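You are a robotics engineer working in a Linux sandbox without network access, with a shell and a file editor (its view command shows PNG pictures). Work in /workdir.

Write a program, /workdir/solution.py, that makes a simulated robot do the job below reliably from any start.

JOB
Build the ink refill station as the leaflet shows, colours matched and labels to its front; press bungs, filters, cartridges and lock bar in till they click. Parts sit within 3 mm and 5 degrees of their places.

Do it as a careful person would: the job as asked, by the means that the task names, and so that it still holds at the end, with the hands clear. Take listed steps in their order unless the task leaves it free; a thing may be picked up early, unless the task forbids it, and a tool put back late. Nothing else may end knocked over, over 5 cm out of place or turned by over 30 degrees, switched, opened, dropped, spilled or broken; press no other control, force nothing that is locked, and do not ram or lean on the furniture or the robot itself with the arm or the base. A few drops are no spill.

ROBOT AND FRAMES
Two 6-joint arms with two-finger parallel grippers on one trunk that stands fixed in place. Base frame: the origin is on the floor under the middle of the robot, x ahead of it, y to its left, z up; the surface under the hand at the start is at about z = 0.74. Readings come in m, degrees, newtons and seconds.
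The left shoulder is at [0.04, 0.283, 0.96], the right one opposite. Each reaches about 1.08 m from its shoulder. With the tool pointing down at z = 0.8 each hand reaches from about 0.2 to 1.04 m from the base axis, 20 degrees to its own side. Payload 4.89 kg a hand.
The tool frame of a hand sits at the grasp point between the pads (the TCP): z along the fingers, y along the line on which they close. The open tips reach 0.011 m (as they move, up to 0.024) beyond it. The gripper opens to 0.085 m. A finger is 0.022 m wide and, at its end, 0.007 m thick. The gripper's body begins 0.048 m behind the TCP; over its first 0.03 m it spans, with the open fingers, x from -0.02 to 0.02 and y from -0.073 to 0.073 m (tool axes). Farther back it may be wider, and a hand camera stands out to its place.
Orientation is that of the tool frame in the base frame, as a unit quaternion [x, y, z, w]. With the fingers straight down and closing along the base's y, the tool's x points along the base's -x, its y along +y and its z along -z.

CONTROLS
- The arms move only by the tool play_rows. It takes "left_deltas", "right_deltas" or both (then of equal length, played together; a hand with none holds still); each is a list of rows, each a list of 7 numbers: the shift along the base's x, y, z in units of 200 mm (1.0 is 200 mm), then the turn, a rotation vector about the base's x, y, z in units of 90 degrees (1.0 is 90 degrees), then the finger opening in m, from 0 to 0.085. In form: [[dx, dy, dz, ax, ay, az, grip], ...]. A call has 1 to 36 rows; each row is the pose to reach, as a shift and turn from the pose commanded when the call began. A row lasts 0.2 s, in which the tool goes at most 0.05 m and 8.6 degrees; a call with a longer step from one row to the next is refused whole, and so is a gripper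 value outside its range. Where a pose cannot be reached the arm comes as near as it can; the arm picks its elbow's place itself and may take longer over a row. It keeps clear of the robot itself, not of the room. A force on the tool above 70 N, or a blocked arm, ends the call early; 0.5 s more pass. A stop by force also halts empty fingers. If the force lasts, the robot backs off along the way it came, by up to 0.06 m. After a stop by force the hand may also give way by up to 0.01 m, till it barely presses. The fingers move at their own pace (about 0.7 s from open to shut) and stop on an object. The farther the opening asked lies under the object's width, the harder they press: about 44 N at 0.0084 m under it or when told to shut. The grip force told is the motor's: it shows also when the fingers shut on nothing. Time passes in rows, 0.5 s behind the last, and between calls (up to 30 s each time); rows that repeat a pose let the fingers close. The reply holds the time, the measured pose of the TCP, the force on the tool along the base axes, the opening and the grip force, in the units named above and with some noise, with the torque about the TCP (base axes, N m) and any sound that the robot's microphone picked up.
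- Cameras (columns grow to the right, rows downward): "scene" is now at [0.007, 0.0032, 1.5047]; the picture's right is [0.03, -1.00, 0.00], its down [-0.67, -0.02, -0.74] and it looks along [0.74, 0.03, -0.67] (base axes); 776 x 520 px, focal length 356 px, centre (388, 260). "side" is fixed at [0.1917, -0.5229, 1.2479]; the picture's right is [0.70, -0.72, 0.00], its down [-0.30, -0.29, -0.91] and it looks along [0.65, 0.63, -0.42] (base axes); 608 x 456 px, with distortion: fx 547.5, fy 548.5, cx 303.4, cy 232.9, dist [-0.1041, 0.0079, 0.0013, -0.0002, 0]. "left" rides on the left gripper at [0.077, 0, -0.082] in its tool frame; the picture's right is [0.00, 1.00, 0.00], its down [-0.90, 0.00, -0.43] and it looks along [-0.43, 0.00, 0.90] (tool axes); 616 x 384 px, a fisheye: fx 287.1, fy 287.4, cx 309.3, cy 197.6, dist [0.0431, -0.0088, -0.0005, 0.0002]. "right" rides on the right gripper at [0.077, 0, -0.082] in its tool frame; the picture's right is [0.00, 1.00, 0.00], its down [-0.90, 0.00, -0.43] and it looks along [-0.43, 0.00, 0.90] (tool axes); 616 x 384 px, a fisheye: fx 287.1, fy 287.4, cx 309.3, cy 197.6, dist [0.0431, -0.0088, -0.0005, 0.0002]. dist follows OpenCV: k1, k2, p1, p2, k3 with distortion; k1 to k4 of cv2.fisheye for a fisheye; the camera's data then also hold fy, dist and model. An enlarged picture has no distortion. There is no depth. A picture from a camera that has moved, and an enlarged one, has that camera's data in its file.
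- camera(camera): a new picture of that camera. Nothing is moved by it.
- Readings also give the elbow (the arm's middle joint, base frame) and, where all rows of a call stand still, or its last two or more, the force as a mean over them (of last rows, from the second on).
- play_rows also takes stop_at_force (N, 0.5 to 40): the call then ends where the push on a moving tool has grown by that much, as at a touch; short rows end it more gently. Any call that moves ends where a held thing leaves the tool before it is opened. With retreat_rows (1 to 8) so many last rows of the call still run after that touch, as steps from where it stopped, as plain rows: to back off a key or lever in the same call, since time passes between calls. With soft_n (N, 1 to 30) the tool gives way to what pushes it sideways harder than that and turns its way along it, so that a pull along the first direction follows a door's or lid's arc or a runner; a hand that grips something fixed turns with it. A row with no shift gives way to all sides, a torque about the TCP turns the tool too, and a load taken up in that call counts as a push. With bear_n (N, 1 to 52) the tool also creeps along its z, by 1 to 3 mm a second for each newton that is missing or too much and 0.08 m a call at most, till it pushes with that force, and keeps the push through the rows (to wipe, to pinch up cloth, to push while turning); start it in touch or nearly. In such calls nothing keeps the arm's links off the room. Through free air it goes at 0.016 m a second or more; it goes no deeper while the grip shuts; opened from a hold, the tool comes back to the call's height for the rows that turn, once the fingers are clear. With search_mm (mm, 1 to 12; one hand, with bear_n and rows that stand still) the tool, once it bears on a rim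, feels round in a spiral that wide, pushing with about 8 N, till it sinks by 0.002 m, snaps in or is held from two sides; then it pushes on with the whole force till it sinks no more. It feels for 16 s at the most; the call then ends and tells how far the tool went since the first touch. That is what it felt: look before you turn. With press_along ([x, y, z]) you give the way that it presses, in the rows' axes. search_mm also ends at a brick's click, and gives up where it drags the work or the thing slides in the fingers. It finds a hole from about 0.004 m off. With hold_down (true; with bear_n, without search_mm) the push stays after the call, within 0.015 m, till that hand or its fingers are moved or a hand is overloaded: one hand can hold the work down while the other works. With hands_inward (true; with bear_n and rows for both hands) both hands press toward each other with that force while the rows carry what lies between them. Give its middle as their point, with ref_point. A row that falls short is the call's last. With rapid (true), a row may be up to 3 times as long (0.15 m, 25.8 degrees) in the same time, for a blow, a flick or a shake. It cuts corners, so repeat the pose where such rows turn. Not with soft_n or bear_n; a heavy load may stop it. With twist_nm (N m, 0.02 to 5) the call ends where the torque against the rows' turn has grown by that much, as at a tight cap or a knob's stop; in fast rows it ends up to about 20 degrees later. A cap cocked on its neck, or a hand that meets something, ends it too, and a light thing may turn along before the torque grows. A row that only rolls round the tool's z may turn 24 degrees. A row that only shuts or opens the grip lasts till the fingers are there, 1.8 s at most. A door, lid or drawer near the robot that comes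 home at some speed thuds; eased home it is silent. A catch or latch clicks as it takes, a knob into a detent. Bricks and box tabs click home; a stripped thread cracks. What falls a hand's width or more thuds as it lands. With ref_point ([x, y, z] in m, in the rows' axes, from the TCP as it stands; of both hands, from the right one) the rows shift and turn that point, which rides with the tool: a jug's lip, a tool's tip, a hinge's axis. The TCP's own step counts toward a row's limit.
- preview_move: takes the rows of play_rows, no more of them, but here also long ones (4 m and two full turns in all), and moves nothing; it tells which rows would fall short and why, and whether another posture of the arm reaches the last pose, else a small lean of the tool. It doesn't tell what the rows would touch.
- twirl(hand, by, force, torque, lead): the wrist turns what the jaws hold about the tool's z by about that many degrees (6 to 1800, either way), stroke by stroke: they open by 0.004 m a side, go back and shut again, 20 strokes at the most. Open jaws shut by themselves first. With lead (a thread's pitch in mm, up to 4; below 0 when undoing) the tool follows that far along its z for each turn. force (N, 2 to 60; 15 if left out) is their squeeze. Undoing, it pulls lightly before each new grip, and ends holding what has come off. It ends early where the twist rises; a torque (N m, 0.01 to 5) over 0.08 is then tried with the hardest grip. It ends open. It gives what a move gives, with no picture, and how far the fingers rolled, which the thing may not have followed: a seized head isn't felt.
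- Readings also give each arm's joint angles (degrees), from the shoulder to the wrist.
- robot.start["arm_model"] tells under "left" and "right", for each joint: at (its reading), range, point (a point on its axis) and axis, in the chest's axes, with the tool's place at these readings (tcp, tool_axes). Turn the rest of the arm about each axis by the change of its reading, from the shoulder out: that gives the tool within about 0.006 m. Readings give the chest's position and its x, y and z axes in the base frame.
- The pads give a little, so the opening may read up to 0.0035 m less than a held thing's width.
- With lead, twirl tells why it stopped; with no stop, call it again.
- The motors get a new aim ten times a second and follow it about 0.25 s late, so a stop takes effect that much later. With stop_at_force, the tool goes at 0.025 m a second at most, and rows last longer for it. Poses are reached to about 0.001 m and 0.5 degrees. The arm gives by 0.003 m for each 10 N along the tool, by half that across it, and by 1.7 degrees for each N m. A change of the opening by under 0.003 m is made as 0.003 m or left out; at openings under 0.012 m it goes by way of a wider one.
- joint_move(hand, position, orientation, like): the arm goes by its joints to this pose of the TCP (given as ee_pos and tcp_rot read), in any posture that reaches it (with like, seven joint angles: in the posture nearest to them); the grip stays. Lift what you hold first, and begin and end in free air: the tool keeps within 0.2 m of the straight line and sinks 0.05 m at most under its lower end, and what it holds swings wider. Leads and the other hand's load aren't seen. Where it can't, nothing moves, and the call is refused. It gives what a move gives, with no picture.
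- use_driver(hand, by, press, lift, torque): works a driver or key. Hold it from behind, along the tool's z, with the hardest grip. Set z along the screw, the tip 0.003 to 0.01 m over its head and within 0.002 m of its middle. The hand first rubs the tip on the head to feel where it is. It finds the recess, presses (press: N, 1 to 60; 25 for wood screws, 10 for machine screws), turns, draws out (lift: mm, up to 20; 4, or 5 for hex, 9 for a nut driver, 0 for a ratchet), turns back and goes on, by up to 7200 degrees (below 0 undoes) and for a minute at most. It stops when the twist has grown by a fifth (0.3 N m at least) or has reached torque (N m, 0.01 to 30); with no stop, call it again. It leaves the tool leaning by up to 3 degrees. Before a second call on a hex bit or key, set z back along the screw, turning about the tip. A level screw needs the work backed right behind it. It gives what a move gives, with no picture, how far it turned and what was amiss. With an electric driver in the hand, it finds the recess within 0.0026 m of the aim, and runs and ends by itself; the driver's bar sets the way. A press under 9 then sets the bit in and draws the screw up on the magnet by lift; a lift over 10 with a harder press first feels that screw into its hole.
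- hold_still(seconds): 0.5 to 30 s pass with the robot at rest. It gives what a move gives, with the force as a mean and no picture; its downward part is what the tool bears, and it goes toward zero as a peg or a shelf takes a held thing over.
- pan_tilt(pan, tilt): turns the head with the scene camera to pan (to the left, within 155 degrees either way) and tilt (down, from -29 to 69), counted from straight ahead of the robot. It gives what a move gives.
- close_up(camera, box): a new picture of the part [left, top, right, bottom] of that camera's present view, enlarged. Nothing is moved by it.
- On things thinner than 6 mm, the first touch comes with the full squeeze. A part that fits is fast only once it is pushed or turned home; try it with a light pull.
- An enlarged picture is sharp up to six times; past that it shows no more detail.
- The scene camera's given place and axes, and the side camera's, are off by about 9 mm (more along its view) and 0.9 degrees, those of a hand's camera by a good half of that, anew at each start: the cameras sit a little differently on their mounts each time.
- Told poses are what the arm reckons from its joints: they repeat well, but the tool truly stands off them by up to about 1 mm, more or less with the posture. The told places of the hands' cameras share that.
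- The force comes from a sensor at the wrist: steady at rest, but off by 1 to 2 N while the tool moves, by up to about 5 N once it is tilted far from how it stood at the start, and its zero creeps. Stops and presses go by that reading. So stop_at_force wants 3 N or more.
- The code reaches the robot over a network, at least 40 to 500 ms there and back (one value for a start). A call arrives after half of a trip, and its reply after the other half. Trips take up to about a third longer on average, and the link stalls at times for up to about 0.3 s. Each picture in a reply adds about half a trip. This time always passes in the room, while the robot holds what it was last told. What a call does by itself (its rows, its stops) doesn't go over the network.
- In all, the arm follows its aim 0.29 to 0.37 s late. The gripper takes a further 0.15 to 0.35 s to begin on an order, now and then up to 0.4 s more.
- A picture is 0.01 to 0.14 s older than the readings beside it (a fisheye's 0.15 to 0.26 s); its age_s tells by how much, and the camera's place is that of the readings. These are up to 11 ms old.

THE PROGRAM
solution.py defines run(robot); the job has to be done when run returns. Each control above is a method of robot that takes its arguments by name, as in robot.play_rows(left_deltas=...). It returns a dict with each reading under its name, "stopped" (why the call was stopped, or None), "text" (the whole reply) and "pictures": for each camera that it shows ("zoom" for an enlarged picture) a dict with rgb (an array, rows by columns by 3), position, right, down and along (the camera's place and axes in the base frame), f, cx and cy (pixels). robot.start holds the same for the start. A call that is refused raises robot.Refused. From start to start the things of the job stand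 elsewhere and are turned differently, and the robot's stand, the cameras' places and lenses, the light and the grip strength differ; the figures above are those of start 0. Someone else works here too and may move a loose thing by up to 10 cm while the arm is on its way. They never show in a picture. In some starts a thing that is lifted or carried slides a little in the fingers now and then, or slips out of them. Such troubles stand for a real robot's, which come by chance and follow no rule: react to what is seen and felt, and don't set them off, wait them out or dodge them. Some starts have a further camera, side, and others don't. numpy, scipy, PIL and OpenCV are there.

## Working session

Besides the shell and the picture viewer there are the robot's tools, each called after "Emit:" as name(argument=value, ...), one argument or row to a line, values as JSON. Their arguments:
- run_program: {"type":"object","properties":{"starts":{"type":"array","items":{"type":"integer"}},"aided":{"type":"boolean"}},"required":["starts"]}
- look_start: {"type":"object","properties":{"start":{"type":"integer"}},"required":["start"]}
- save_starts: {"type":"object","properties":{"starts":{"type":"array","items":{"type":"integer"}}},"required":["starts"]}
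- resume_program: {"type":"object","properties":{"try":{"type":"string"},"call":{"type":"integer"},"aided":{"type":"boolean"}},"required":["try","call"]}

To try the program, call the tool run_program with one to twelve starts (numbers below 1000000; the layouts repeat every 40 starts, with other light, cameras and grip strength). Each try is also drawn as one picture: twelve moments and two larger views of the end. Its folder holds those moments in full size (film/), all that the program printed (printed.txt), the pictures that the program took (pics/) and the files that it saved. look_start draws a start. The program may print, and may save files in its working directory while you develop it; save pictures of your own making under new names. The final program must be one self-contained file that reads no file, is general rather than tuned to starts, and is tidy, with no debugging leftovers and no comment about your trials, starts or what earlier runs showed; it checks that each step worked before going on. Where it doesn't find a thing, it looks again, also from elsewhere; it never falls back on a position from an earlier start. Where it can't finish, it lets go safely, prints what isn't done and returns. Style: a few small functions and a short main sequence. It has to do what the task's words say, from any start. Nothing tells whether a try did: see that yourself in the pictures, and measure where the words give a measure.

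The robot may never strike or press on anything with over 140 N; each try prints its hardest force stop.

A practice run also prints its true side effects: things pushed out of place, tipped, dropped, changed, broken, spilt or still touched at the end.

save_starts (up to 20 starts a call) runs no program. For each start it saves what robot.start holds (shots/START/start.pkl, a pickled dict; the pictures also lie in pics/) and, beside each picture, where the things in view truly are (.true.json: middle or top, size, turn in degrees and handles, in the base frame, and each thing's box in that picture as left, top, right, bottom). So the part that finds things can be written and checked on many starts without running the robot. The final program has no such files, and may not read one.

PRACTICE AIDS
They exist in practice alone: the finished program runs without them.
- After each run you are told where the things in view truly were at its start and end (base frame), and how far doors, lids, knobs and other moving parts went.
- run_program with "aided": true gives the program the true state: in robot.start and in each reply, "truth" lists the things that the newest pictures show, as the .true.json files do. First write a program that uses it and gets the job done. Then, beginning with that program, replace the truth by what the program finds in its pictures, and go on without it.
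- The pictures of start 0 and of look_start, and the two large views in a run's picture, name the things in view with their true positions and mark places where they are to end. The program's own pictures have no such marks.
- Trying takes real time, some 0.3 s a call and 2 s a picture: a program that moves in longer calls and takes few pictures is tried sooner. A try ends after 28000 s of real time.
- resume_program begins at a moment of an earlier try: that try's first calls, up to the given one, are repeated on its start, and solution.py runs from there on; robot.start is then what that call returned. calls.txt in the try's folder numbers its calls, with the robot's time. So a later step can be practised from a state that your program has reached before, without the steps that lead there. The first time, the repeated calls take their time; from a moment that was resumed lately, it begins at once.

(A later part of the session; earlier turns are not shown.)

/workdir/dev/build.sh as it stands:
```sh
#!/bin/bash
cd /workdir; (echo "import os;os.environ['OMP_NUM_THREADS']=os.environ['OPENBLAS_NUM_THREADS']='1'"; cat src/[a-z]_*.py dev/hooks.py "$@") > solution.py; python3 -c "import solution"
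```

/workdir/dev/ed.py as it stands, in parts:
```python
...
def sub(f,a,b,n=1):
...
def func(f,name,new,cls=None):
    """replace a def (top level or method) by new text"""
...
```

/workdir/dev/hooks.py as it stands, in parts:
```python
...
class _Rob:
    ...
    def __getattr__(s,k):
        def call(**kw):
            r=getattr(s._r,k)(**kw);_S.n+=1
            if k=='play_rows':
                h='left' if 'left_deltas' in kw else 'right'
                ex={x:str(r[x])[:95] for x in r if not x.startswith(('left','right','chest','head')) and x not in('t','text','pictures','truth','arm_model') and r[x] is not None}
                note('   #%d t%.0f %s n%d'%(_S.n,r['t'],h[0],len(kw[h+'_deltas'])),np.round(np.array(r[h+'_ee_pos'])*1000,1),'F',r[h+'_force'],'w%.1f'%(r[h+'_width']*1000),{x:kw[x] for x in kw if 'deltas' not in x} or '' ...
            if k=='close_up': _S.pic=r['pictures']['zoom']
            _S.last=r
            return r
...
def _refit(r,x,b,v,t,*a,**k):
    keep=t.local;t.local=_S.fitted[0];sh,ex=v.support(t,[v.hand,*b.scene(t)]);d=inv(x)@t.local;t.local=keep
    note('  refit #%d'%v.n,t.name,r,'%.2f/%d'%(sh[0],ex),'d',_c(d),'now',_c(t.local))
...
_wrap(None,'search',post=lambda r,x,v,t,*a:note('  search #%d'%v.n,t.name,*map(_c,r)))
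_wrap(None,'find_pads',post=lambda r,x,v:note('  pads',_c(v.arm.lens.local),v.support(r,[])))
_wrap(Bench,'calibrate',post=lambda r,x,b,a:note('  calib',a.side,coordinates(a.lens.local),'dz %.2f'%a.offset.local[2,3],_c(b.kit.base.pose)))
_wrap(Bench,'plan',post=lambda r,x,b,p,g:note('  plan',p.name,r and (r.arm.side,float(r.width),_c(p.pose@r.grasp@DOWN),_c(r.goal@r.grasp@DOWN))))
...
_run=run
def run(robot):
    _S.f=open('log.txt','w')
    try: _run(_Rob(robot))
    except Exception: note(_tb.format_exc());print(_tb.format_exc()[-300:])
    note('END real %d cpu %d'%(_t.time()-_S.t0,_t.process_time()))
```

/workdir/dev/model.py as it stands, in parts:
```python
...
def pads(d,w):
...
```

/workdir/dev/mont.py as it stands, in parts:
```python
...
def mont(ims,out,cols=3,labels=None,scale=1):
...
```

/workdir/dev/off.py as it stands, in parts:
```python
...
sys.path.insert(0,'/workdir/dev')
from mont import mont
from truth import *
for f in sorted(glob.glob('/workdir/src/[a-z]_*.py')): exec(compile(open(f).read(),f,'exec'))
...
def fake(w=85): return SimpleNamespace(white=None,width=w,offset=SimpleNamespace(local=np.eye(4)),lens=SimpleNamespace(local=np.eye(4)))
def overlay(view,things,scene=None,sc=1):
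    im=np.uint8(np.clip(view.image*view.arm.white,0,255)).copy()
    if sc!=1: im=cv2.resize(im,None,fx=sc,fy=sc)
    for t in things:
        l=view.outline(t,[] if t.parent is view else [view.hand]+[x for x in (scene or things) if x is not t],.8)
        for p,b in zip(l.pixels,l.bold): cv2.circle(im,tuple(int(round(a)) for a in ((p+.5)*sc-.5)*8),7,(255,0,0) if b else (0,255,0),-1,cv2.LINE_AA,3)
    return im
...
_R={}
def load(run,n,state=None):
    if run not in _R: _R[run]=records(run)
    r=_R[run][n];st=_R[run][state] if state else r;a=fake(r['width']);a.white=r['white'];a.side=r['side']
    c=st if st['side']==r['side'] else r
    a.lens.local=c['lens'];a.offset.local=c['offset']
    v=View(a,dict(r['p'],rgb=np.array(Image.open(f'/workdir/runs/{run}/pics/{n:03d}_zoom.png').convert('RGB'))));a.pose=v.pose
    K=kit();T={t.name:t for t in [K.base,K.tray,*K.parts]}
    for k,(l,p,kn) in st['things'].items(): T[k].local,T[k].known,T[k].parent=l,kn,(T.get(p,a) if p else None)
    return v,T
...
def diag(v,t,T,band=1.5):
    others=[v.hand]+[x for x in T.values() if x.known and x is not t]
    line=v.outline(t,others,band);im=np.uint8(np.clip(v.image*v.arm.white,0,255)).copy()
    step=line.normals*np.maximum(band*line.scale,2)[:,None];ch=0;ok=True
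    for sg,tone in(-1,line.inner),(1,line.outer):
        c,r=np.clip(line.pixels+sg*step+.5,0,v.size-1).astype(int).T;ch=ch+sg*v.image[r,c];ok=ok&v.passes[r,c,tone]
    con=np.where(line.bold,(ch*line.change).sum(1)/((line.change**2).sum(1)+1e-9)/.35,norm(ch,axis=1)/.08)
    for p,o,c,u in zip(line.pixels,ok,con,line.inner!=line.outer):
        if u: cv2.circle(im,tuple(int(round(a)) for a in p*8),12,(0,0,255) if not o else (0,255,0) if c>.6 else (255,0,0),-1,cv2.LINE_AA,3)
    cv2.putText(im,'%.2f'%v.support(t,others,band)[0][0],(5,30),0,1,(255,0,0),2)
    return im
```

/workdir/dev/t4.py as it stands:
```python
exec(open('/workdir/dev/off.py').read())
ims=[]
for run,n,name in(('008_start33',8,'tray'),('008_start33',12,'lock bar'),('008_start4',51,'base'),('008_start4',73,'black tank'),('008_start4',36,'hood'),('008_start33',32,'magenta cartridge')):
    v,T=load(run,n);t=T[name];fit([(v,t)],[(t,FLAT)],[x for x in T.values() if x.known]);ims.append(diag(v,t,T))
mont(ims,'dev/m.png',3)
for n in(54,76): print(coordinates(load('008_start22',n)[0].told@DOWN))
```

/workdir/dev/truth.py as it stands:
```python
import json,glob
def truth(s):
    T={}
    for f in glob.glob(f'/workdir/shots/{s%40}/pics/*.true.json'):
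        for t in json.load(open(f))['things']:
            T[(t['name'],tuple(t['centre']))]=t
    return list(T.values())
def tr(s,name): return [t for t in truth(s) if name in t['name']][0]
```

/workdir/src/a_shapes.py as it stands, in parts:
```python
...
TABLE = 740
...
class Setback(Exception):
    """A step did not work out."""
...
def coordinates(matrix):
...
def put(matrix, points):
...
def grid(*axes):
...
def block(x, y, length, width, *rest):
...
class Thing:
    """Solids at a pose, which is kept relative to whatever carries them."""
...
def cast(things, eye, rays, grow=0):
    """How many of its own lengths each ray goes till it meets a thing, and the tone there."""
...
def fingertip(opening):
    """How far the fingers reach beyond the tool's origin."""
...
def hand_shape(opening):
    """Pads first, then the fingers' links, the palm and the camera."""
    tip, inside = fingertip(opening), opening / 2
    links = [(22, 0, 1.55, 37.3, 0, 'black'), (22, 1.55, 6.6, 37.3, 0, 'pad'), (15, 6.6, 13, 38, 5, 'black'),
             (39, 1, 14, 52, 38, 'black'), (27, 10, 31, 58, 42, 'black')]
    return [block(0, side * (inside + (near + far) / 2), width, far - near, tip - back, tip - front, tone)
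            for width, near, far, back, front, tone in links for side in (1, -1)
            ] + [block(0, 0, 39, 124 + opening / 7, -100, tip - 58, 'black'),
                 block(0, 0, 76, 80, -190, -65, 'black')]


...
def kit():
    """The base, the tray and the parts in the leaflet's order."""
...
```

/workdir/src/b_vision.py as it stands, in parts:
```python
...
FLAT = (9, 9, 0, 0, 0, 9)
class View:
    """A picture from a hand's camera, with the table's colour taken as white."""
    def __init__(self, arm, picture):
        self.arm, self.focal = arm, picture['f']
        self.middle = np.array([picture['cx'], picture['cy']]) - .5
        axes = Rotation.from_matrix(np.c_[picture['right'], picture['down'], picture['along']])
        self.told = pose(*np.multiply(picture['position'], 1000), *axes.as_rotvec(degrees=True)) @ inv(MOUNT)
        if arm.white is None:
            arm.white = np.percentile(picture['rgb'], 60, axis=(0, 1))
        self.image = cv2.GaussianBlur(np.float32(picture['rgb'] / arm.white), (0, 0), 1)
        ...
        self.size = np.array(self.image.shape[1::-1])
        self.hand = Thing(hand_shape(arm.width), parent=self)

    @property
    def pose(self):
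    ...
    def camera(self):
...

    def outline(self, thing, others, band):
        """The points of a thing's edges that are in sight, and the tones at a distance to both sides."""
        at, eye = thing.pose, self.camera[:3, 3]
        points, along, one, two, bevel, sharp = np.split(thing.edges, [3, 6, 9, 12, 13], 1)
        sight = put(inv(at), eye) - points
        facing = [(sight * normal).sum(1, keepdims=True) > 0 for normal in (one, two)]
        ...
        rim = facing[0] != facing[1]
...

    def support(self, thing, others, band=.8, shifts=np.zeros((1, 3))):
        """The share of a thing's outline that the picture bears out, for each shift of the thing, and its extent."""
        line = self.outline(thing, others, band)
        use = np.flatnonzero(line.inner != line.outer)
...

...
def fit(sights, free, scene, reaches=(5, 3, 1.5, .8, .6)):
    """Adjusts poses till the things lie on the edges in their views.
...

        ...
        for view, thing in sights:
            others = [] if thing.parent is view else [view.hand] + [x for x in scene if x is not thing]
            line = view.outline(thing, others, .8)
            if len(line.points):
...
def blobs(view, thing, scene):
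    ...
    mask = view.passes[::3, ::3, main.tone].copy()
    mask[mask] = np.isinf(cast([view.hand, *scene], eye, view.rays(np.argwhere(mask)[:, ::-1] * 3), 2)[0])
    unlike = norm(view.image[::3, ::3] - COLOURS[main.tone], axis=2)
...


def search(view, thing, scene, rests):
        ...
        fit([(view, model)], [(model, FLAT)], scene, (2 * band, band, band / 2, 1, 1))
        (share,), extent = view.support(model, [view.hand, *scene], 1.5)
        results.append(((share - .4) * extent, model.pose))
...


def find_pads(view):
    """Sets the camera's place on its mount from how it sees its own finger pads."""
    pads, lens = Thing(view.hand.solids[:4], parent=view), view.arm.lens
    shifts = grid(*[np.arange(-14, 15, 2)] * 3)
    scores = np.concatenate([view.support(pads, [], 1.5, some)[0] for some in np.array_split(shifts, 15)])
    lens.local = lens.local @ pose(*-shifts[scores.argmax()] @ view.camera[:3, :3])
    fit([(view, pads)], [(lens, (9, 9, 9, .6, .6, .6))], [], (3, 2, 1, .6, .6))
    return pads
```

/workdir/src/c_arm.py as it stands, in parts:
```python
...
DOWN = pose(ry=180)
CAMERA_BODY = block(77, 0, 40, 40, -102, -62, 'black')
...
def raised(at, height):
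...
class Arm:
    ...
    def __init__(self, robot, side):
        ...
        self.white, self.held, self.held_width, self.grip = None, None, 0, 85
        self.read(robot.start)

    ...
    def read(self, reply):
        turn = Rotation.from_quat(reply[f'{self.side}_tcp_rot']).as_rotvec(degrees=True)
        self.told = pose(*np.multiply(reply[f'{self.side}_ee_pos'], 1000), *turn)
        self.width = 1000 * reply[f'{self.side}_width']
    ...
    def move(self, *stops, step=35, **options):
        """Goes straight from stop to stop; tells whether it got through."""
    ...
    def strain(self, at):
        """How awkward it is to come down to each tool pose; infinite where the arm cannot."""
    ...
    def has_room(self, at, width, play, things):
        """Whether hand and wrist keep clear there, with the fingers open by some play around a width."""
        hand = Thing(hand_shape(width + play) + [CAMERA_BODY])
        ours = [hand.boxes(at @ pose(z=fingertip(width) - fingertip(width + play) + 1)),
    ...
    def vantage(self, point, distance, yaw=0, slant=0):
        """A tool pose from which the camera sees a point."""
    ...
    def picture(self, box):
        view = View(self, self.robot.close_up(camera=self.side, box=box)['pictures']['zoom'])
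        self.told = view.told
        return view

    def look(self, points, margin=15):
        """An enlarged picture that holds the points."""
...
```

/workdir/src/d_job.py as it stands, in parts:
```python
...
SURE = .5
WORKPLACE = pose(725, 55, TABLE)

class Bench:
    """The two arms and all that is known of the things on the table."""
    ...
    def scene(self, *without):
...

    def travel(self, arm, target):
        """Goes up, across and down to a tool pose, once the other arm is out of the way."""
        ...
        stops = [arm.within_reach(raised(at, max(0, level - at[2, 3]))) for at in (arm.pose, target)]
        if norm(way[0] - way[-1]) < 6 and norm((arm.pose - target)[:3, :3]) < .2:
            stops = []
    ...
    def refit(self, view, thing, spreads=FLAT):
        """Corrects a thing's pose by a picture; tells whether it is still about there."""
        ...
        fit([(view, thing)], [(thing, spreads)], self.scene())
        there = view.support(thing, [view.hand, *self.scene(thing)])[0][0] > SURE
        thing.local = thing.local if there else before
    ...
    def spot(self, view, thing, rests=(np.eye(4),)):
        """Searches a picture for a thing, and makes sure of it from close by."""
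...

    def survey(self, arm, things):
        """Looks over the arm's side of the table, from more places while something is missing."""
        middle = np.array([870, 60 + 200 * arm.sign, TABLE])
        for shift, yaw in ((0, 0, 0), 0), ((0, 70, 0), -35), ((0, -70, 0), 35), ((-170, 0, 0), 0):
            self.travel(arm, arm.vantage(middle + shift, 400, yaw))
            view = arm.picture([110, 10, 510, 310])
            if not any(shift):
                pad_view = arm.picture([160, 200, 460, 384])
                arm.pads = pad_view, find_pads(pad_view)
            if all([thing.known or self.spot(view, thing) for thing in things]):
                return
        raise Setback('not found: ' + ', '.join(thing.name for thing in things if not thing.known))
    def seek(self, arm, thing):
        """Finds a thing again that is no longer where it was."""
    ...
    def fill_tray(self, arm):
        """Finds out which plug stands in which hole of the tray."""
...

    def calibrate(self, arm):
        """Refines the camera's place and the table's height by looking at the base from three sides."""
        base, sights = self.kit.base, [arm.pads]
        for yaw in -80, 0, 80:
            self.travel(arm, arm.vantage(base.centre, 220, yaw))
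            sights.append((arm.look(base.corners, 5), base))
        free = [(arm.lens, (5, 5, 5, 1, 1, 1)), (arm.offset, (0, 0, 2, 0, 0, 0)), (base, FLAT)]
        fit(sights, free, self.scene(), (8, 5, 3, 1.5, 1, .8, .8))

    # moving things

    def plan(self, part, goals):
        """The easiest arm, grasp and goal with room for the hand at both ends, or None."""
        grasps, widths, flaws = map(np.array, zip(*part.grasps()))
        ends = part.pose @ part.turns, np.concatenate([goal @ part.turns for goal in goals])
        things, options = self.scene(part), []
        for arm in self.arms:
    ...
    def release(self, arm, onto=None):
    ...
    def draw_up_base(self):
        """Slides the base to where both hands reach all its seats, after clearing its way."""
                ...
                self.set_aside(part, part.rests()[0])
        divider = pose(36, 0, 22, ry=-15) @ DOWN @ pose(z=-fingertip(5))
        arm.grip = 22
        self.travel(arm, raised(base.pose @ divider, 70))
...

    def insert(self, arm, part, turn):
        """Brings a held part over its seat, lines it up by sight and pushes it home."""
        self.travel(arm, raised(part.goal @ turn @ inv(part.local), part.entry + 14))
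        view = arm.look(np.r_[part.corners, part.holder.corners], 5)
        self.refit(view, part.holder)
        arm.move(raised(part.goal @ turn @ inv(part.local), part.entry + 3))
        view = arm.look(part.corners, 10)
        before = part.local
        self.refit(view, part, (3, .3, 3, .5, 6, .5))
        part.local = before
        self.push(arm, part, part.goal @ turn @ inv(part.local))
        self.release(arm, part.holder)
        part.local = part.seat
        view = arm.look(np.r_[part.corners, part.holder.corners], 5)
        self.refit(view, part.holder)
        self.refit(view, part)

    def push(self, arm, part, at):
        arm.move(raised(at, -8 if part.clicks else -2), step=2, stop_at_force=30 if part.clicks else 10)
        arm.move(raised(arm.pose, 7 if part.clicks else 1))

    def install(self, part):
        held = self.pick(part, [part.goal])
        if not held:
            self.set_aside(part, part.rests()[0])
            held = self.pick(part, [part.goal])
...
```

View /workdir/dev/m.png

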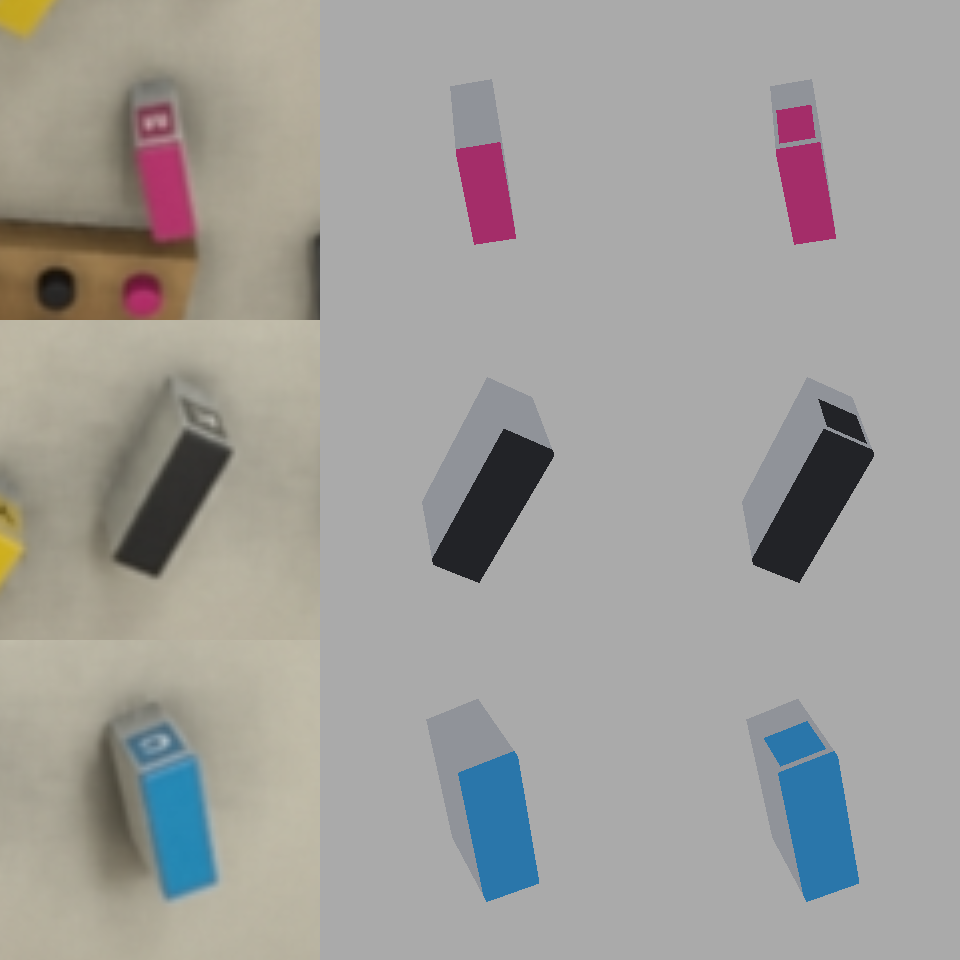

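```bash
cd /workdir; ls runs/008_start33/pics | grep png | tr '\n' ' '; python3 - <<'E'
import sys;sys.path.insert(0,'/workdir/dev')
from ed import *
sub('/workdir/dev/off.py',"pics/{n:03d}_zoom","pics/{sorted(_R[run]).index(n)+1:03d}_zoom")
E
python3 dev/t4.py
```

```text
000_left.png 000_right.png 000_scene.png 000_side.png 004_zoom.png 005_zoom.png 008_zoom.png 011_zoom.png 013_zoom.png 016_zoom.png 018_zoom.png 021_zoom.png 024_zoom.png 027_zoom.png 029_zoom.png 032_zoom.png 034_zoom.png 037_zoom.png 039_zoom.png 042_zoom.png 044_zoom.png 047_zoom.png 049_zoom.png 052_zoom.png 054_zoom.png 057_zoom.png 060_zoom.png 062_zoom.png 065_zoom.png 067_zoom.png Traceback (most recent call last):
  File "/workdir/dev/t4.py", line 4, in <module>
    v,T=load(run,n);t=T[name];fit([(v,t)],[(t,FLAT)],[x for x in T.values() if x.known]);ims.append(diag(v,t,T))
        ~~~~^^^^^^^
  File "<string>", line 30, in load
    fp = builtins.open(filename, "rb")
FileNotFoundError: [Errno 2] No such file or directory: '/workdir/runs/008_start33/pics/006_zoom.png'
```

View /workdir/dev/m.png

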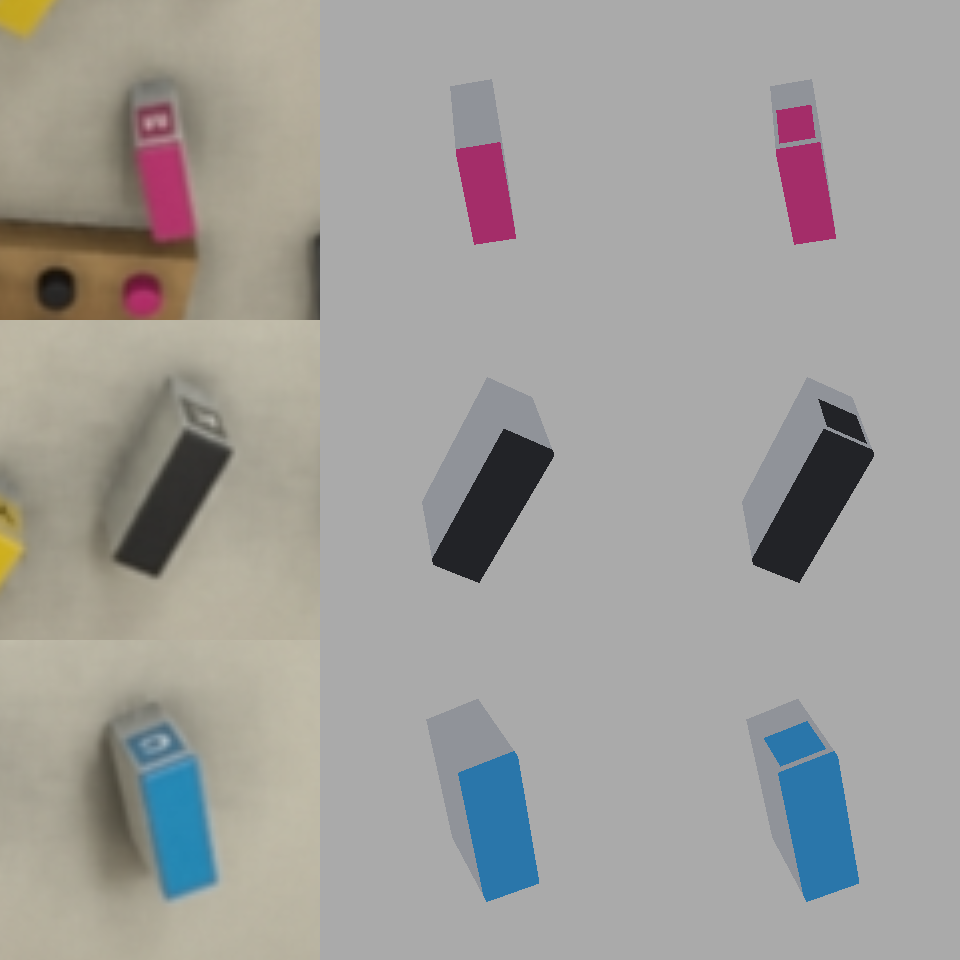

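```bash
cd /workdir; python3 - <<'E'
import sys;sys.path.insert(0,'/workdir/dev')
from ed import *
sub('/workdir/dev/off.py',"f'/workdir/runs/{run}/pics/{sorted(_R[run]).index(n)+1:03d}_zoom.png'","sorted(glob.glob(f'/workdir/runs/{run}/pics/*_zoom.png'),key=lambda f:int(f.split('/')[-1].split('_')[0]))[sorted(_R[run]).index(n)]")
sub('/workdir/dev/off.py',"from mont import mont","from mont import mont\nif os.path.exists('/workdir/dev/m.png'): os.system('rm -f /workdir/dev/m.png')")
E
python3 dev/t4.py
```

```text
[939.7   51.14 852.8    0.58 -15.05   5.38]
[764.04 276.03 856.01  -0.13  -0.02  76.75]
```

View /workdir/dev/m.png

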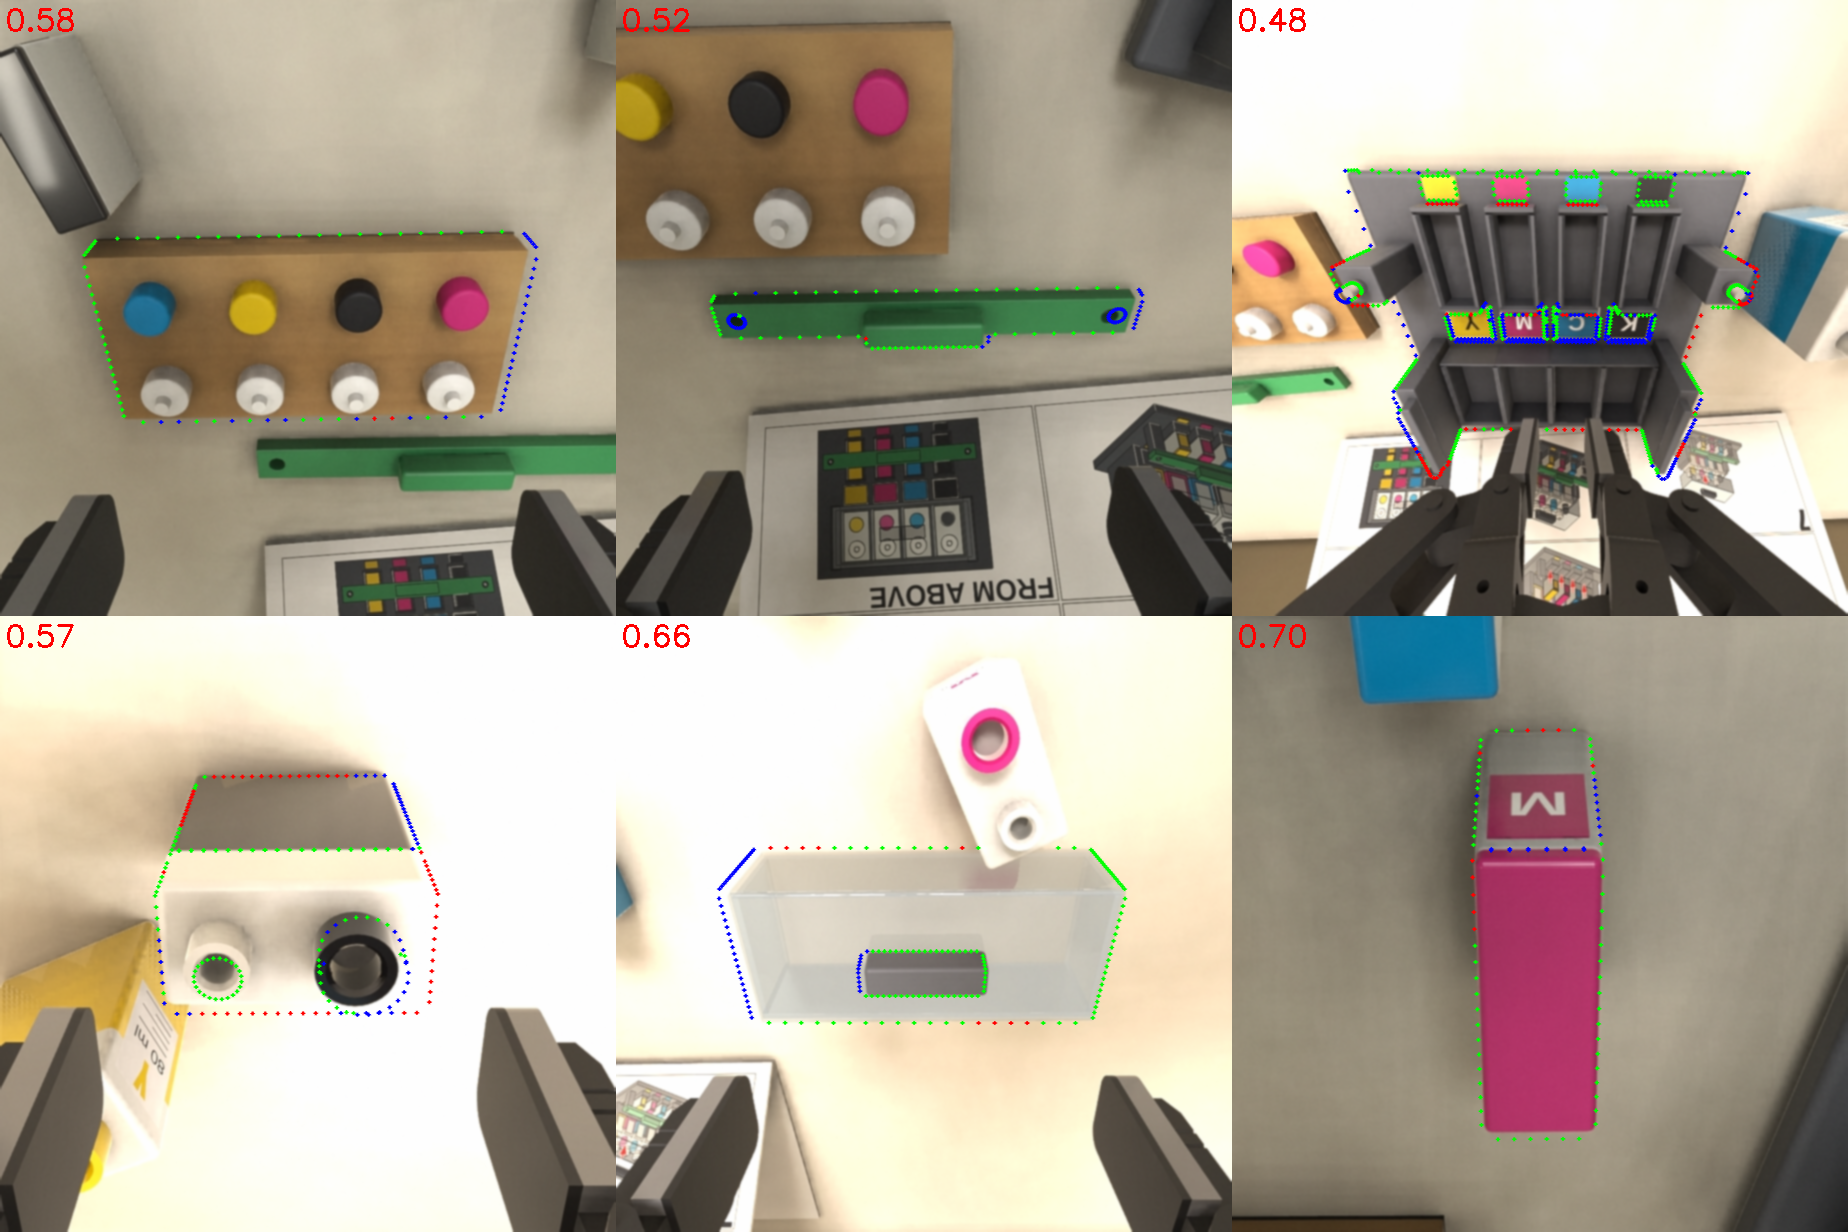

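```bash
cd /workdir; cat > dev/t5.py <<'E'
exec(open('/workdir/dev/off.py').read())
ims=[]
for run,n in(('008_start33',4),('008_start4',24),('008_start4',4)):
    v,T=load(run,n);p=find_pads(v);print(coordinates(v.arm.lens.local));ims.append(overlay(v,[p],sc=2)[330:900])
mont(ims[:2],'dev/m.png',1)
L=pickle.load(open('runs/005_start33/log.pkl','rb'))
d=np.array([View(fake(),p).told[:3,3]-np.array(p['tcp'])*1000 for p in L]);print(d.mean(0),d.std(0),abs(d).max(0))
E
python3 dev/t5.py
```

```text
[-1.15 -3.56 -0.33  0.02 -0.34  0.59]
[-0.29 -1.48  4.13  0.29 -0.14 -0.01]
[-0.92 -0.32  7.67  0.05 -0.06  0.09]
[-0.04  0.03  0.02] [0.37 0.39 0.36] [0.94 0.7  0.8 ]
```

View /workdir/dev/m.png

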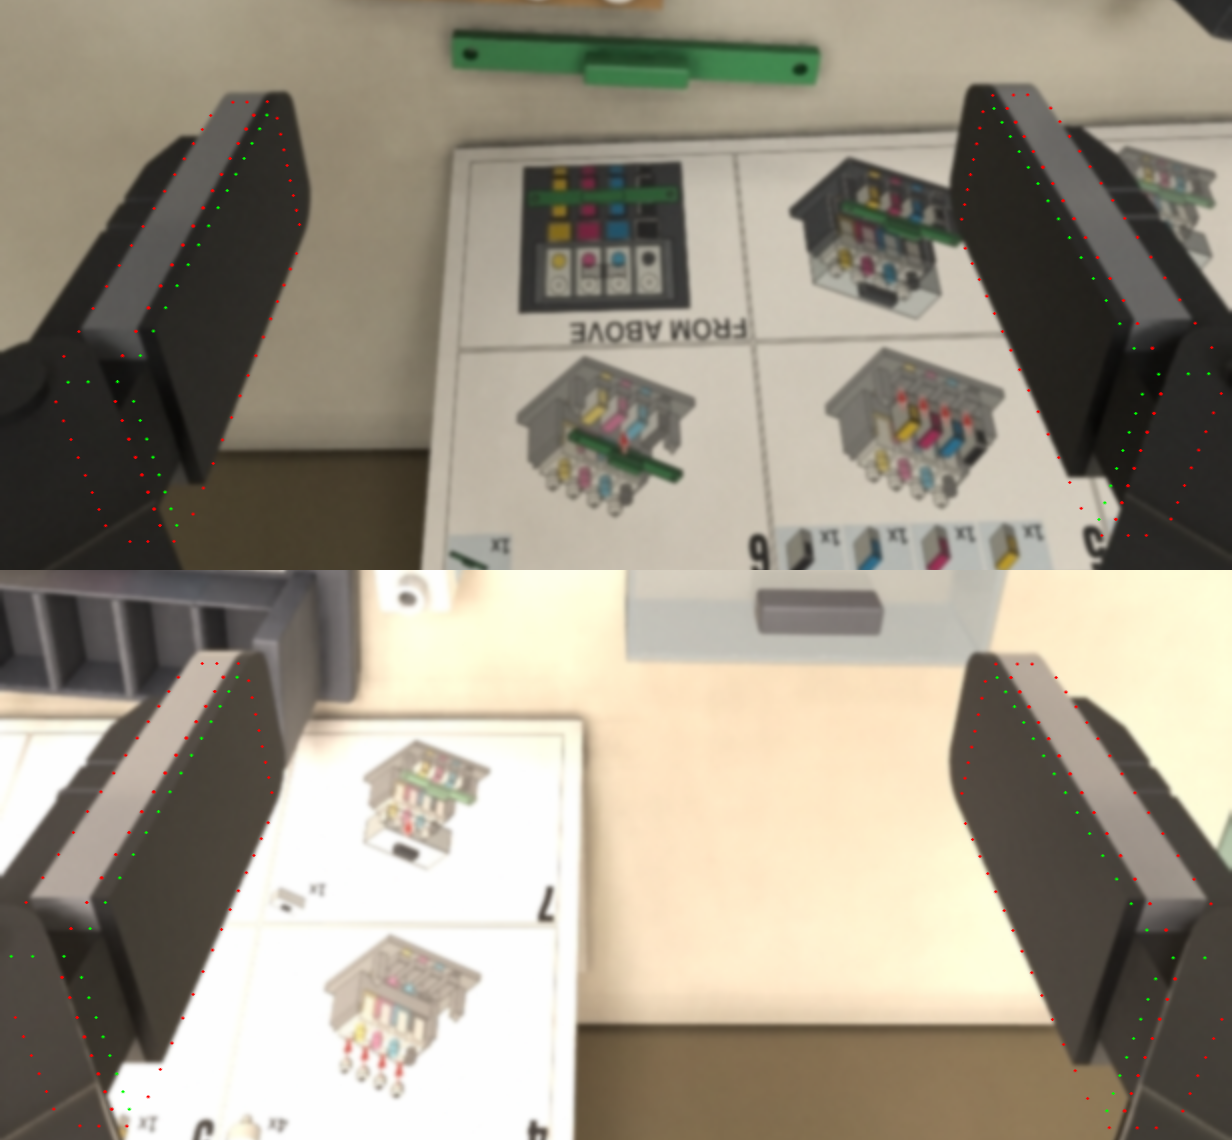

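```bash
cd /workdir; cat > dev/t5.py <<'E'
exec(open('/workdir/dev/off.py').read())
L=pickle.load(open('runs/005_start33/log.pkl','rb'))
for i in(0,1,2,3,7,8,13,17,21,22,23,26,30,34,39):
    p=L[i];T=View(fake(),p).told;R=Rotation.from_quat(p['quat'])
    print(p['cam'],T[:3,3]-np.array(p['tcp'])*1000,(Rotation.from_matrix(T[:3,:3])*R.inv()).as_rotvec(degrees=True),coordinates(T@DOWN).round())
for s in range(6):
    d=pickle.load(open(f'shots/{s}/start.pkl','rb'))
    print([View(fake(),d['pictures'][h]).told[:3,3]-np.array(d[h+'_ee_pos'])*1000 for h in('left','right')])
E
python3 dev/t5.py
```

```text
left [-0.42 -0.36 -0.52] [0.11 0.01 0.05] [819.  50. 930.   0. -15.   0.]
left [-0.06 -0.27 -0.29] [ 0.05  0.01 -0.04] [739.  50. 882.   0. -40.  -0.]
left [-0.31 -0.57 -0.58] [ 0.09 -0.05 -0.02] [799.  50. 910.  -9. -19.  49.]
left [-0.55 -0.47 -0.48] [ 0.09  0.04 -0.07] [812.  49. 915. -12. -12.  90.]
left [-0.35 -0.45 -0.3 ] [ 0.04 -0.01  0.06] [764. 230. 888.   1.   0. -90.]
left [-0.7  -0.11 -0.39] [ 0.04  0.04 -0.07] [759. 228. 890.   0.  -0. -40.]
left [-0.22 -0.54  0.16] [ 0.07 -0.02  0.  ] [971. 312. 890. -12. -28.  44.]
left [-0.5  -0.12 -0.3 ] [-0.04  0.04  0.08] [599. 300. 949.   0.  -0.   0.]
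right [0.36 0.09 0.23] [0.06 0.05 0.01] [804.  50. 927.   0. -20.  -0.]
right [0.53 0.52 0.2 ] [-0.06  0.    0.05] [773.  42. 915.  16. -27. -58.]
right [0.53 0.58 0.5 ] [ 0.05 -0.05 -0.02] [767.  50. 879.  -0. -35.  -0.]
right [0.25 0.49 0.37] [-0.09 -0.05 -0.  ] [ 881. -154.  842.  -16.  -15.   89.]
right [ 0.5  -0.1   0.46] [ 0.1   0.03 -0.01] [ 913. -151.  879.   14.  -33.  -44.]
right [0.05 0.02 0.32] [ 0.01 -0.04  0.06] [ 813. -100.  842.   -0.   -0.   90.]
right [0.23 0.31 0.34] [ 0.03 -0.07 -0.01] [ 600. -300.  950.    0.    0.    0.]
[array([-0.52, -0.49, -0.42]), array([-0.24,  0.09, -0.03])]
[array([ 0.7 ,  0.41, -0.11]), array([ 0.31, -0.42,  0.39])]
[array([ 0.3 , -0.66, -0.71]), array([ 0.13,  0.  , -0.58])]
[array([-0.62, -0.37, -0.43]), array([0.34, 0.27, 0.43])]
[array([-0.84, -0.21, -0.43]), array([0.18, 0.2 , 0.28])]
[array([ 0.32, -0.48, -0.47]), array([-0.49, -0.16,  0.01])]
```

```bash
cd /workdir; python3 - <<'E'
import sys;sys.path.insert(0,'/workdir/dev')
from ed import *
sub('b_vision','''        self.hand = Thing(hand_shape(arm.width), parent=self)
''','''        self.pads, self.links = (Thing(solids, parent=self) for solids in hand_shape(arm.width))
''')
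sub('a_shapes','''    """Pads first, then the fingers' links, the palm and the camera."""''','''    """The pads, and the links with the palm."""''')
sub('a_shapes','''    return [block(0, side * (inside + (near + far) / 2), width, far - near, tip - back, tip - front, tone)
            for width, near, far, back, front, tone in links for side in (1, -1)
            ] + [block(0, 0, 39, 124 + opening / 7, -100, tip - 58, 'black'),
                 block(0, 0, 76, 80, -190, -65, 'black')]''','''    solids = [block(0, side * (inside + (near + far) / 2), width, far - near, tip - back, tip - front, tone)
              for width, near, far, back, front, tone in links for side in (1, -1)]
    return solids[:4], solids[4:] + [block(0, 0, 39, 124 + opening / 7, -100, tip - 58, 'black'),
                                     block(0, 0, 76, 80, -190, -65, 'black')]''')
sub('c_arm','Thing(hand_shape(width + play) + [CAMERA_BODY])','Thing(sum(hand_shape(width + play), [CAMERA_BODY]))')
sub('b_vision','''    def outline(self, thing, others, band):''','''    def outline(self, thing, scene, band):''')
sub('b_vision','''        at, eye = thing.pose, self.camera[:3, 3]
''','''        at, eye = thing.pose, self.camera[:3, 3]
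        others = [other for other in (self.pads, self.links, *scene) if other is not thing]
''')
sub('b_vision','def support(self, thing, others, band=.8,','def support(self, thing, scene, band=1.3,')
sub('b_vision','line = self.outline(thing, others, band)','line = self.outline(thing, scene, band)')
sub('b_vision','''            others = [] if thing.parent is view else [view.hand] + [x for x in scene if x is not thing]
            line = view.outline(thing, others, .8)''','''            line = view.outline(thing, scene, .8)''')
sub('b_vision','cast([view.hand, *scene]','cast([view.pads, view.links, *scene]')
sub('b_vision','view.support(model, [view.hand, *scene], 1.5)','view.support(model, scene)')
func('b_vision','find_pads','''
def find_pads(view):
    """Sets the camera's place on its mount from how it sees its own finger pads."""
    lens, shifts, results = view.arm.lens, grid(*[np.arange(-14, 15, 2)] * 3), []
    shares = np.concatenate([view.support(view.pads, [], 1.5, some)[0] for some in np.array_split(shifts, 15)])
    for shift in shifts[np.argsort(-shares)[:6]] @ view.camera[:3, :3]:
        lens.local = pose(*-shift)
        fit([(view, view.pads)], [(lens, (9, 9, 9, .6, .6, .6))], [], (3, 2, 1, .6, .6))
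        results.append((view.support(view.pads, [], .5)[0][0], lens.local))
    lens.local = max(results, key=lambda entry: entry[0])[1]
''')
sub('c_arm','''        self.read(robot.start)''','''        self.bias = np.zeros(3)
        self.read(robot.start)''')
sub('c_arm',"_ee_pos'], 1000), *turn)","_ee_pos'], 1000) + self.bias, *turn)")
sub('c_arm','''        self.told = view.told
''','''        self.bias += (view.told - self.told)[:3, 3] / 3
        self.told = view.told
''')
sub('d_job','view.support(thing, [view.hand, *self.scene(thing)])','view.support(thing, self.scene())')
sub('d_job','pose(725, 55','pose(690, 55')
func('d_job','survey','''
    def survey(self, arm, things):
        """Looks over the arm's side of the table, from more places while something is missing."""
        middle = np.array([870, 60 + 200 * arm.sign, TABLE])
        for shift, yaw in ((0, 0, 0), 0), ((0, 70, 0), -35), ((0, -70, 0), 35), ((-170, 0, 0), 0):
            self.travel(arm, arm.vantage(middle + shift, 400, yaw))
            view = arm.picture([110, 10, 510, 310])
            if all([thing.known or self.spot(view, thing) for thing in things]):
                return
        raise Setback('not found: ' + ', '.join(thing.name for thing in things if not thing.known))
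''')
func('d_job','calibrate','''
    def calibrate(self, arm):
        """Measures the camera's place and the table's height, by the pads and by the base from three sides."""
        base = self.kit.base
        self.travel(arm, arm.parking)
        view = arm.picture([160, 200, 460, 384])
        find_pads(view)
        sights = [(view, view.pads)] * 4
        if not base.known:
            self.survey(arm, [base])
        for yaw in -70, 70, 0:
            self.travel(arm, arm.vantage(base.centre, 230, yaw * arm.sign))
            sights.append((arm.look(base.corners, 5), base))
        free = [(arm.lens, (5, 5, 5, 1, 1, 1)), (arm.offset, (0, 0, 2, 0, 0, 0)), (base, FLAT)]
        fit(sights, free, self.scene(), (8, 5, 3, 1.5, 1, .8, .8))
''')
sub('d_job','''        divider = pose(36, 0, 22, ry=-15) @ DOWN @ pose(z=-fingertip(5))
''','''        divider = min((pose(33, 0, 24, ry=-lean) @ DOWN @ pose(z=-fingertip(5)) for lean in range(0, 36, 5)),
                      key=lambda grasp: arm.strain(base.pose @ grasp))
''')
func('d_job','insert','''
    def insert(self, arm, part, turn):
        """Brings a held part over its seat, lines it up by sight and pushes it home."""
        base = self.kit.base
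        for _ in range(4):
            at = part.goal @ turn @ inv(part.local)
            self.travel(arm, at, stay_high=True)
            view = arm.look(np.r_[part.corners, base.corners], 5)
            if not self.refit(view, base):
                self.seek(arm, base)
            elif norm(coordinates(inv(at) @ part.goal @ turn @ inv(part.local))) < 4:
                break
        arm.move(raised(part.goal @ turn @ inv(part.local), part.entry + 6), step=5, stop_at_force=6)
        view = arm.look(np.r_[part.corners, put(part.goal, part.box)], 25)
        self.refit(view, part.holder, (1, 1, 0, 0, 0, 1))
        before = part.local
        self.refit(view, part, (3, 3, 3, 5, 5, 5))
        part.local = before
        self.push(arm, part, part.goal @ turn @ inv(part.local))
        self.release(arm, part.holder)
        part.local = part.seat
        view = arm.look(part.corners, 25)
        self.refit(view, part.holder, (1, 1, 0, 0, 0, 1))
        self.refit(view, part)
''')
sub('d_job','def travel(self, arm, target):','def travel(self, arm, target, stay_high=False):')
sub('d_job','''        if norm(way[0] - way[-1]) < 6 and''','''        target = stops.pop() if stay_high else target
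        if norm(way[0] - way[-1]) < 6 and''')
func('d_job','run','''
def run(robot):
    bench = Bench(robot)
    (left, right), things = bench.arms, bench.kit
    bench.calibrate(right)
    bench.survey(right, [things.tray, things.bar, *things.cartridges[::-1]])
    bench.fill_tray(right)
    bench.calibrate(left)
    bench.survey(left, [*things.tanks[::-1], things.hood])
    bench.draw_up_base()
    for part in things.parts:
        bench.install(part)
''')
h='/workdir/dev/hooks.py'
sub(h,'v.support(t,[v.hand,*b.scene(t)])','v.support(t,b.scene())')
sub(h,'v.support(r,[])',"'%.2f'%v.support(v.pads,[],.5)[0][0]")
sub(h,"x.startswith(('left'","x.startswith(('stopped ','left'")
o='/workdir/dev/off.py'
sub(o,"[] if t.parent is view else [view.hand]+[x for x in (scene or things) if x is not t]","scene or things")
sub(o,"others=[v.hand]+[","others=[")
E
cat > dev/t5.py <<'E'
exec(open('/workdir/dev/off.py').read())
for s in (1,4,8,9,14,18,22,25,29,35,37,38):
    L=pickle.load(open(f'runs/007_start{s}/log.pkl','rb'));o=[]
    for k in(0,2):
        v=View(fake(),L[k]);find_pads(v);o+=[coordinates(v.arm.lens.local),v.support(v.pads,[],.5)[0],(v.arm.white/np.percentile(L[k+1]['rgb'],60,axis=(0,1)))[1].round(2)]
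    print(s,*o)
E
python3 dev/t5.py
```

```text
1 [-0.61 -1.14  4.11 -0.07  0.   -0.28] [0.85] 0.98 [ 0.16  3.04 -4.45  0.01  0.09 -0.08] [0.84] 0.77
4 [-0.26  0.75 -0.46  0.21 -0.18 -0.05] [0.83] 1.0 [-0.87 -0.31  7.94  0.04 -0.09  0.08] [0.84] 0.86
8 [-0.64  7.28  0.09 -0.36 -0.42 -0.21] [0.84] 0.73 [ 1.94  4.65  0.21  0.22 -0.3  -0.22] [0.86] 0.83
9 [-1.53 -2.04  3.75  0.27  0.06 -0.31] [0.83] 0.97 [ 5.49 -4.82 -1.17 -0.06  0.1   0.17] [0.83] 0.97
14 [-0.11  3.79  4.47 -0.09 -0.22 -0.13] [0.85] 0.89 [ 1.96 -1.48 -0.81  0.17  0.03  0.66] [0.85] 0.79
18 [ 0.59  2.65  4.79  0.25 -0.17 -0.09] [0.84] 0.95 [-0.52 -0.32 -3.75  0.11 -0.28 -0.37] [0.84] 0.84
22 [-1.9   3.22 -2.66 -0.06  0.2  -0.  ] [0.84] 0.98 [-0.18  6.98  2.31 -0.1   0.21 -0.02] [0.83] 0.76
25 [  5.99  -1.94 -10.35   0.02  -0.35   0.22] [0.83] 0.84 [ 2.06  2.27 -4.19 -0.04 -0.1  -0.33] [0.85] 0.76
29 [ 1.91  0.71  9.41 -0.27 -0.26  0.01] [0.84] 0.95 [ 4.35  2.6  -0.96  0.3   0.02 -0.05] [0.85] 0.88
35 [ 4.89  0.26  5.85  0.09 -0.17 -0.18] [0.83] 1.15 [ 3.38 -0.5  -7.52  0.14 -0.48 -0.22] [0.86] 0.95
37 [ 0.01 -6.44  8.75  0.31  0.16  0.15] [0.83] 0.97 [-2.59  0.06 -7.72 -0.06 -0.24  0.2 ] [0.81] 0.95
38 [-1.41  4.45  6.56 -0.27 -0.3  -0.17] [0.86] 0.88 [ 3.14  1.12  3.67 -0.23  0.28  0.28] [0.85] 0.74
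```

```bash
cd /workdir; python3 - <<'E'
import sys;sys.path.insert(0,'/workdir/dev')
from ed import *
sub('b_vision',"np.percentile(picture['rgb'], 60, axis=(0, 1))","np.median(picture['rgb'][:150], axis=(0, 1))")
sub('d_job','''        self.travel(arm, arm.parking)
        view''','''        self.travel(arm, pose(620, 60 + 200 * arm.sign, 1000) @ DOWN)
        view''')
E
dev/build.sh dev/exp1.py
```

```text
(no output)
```

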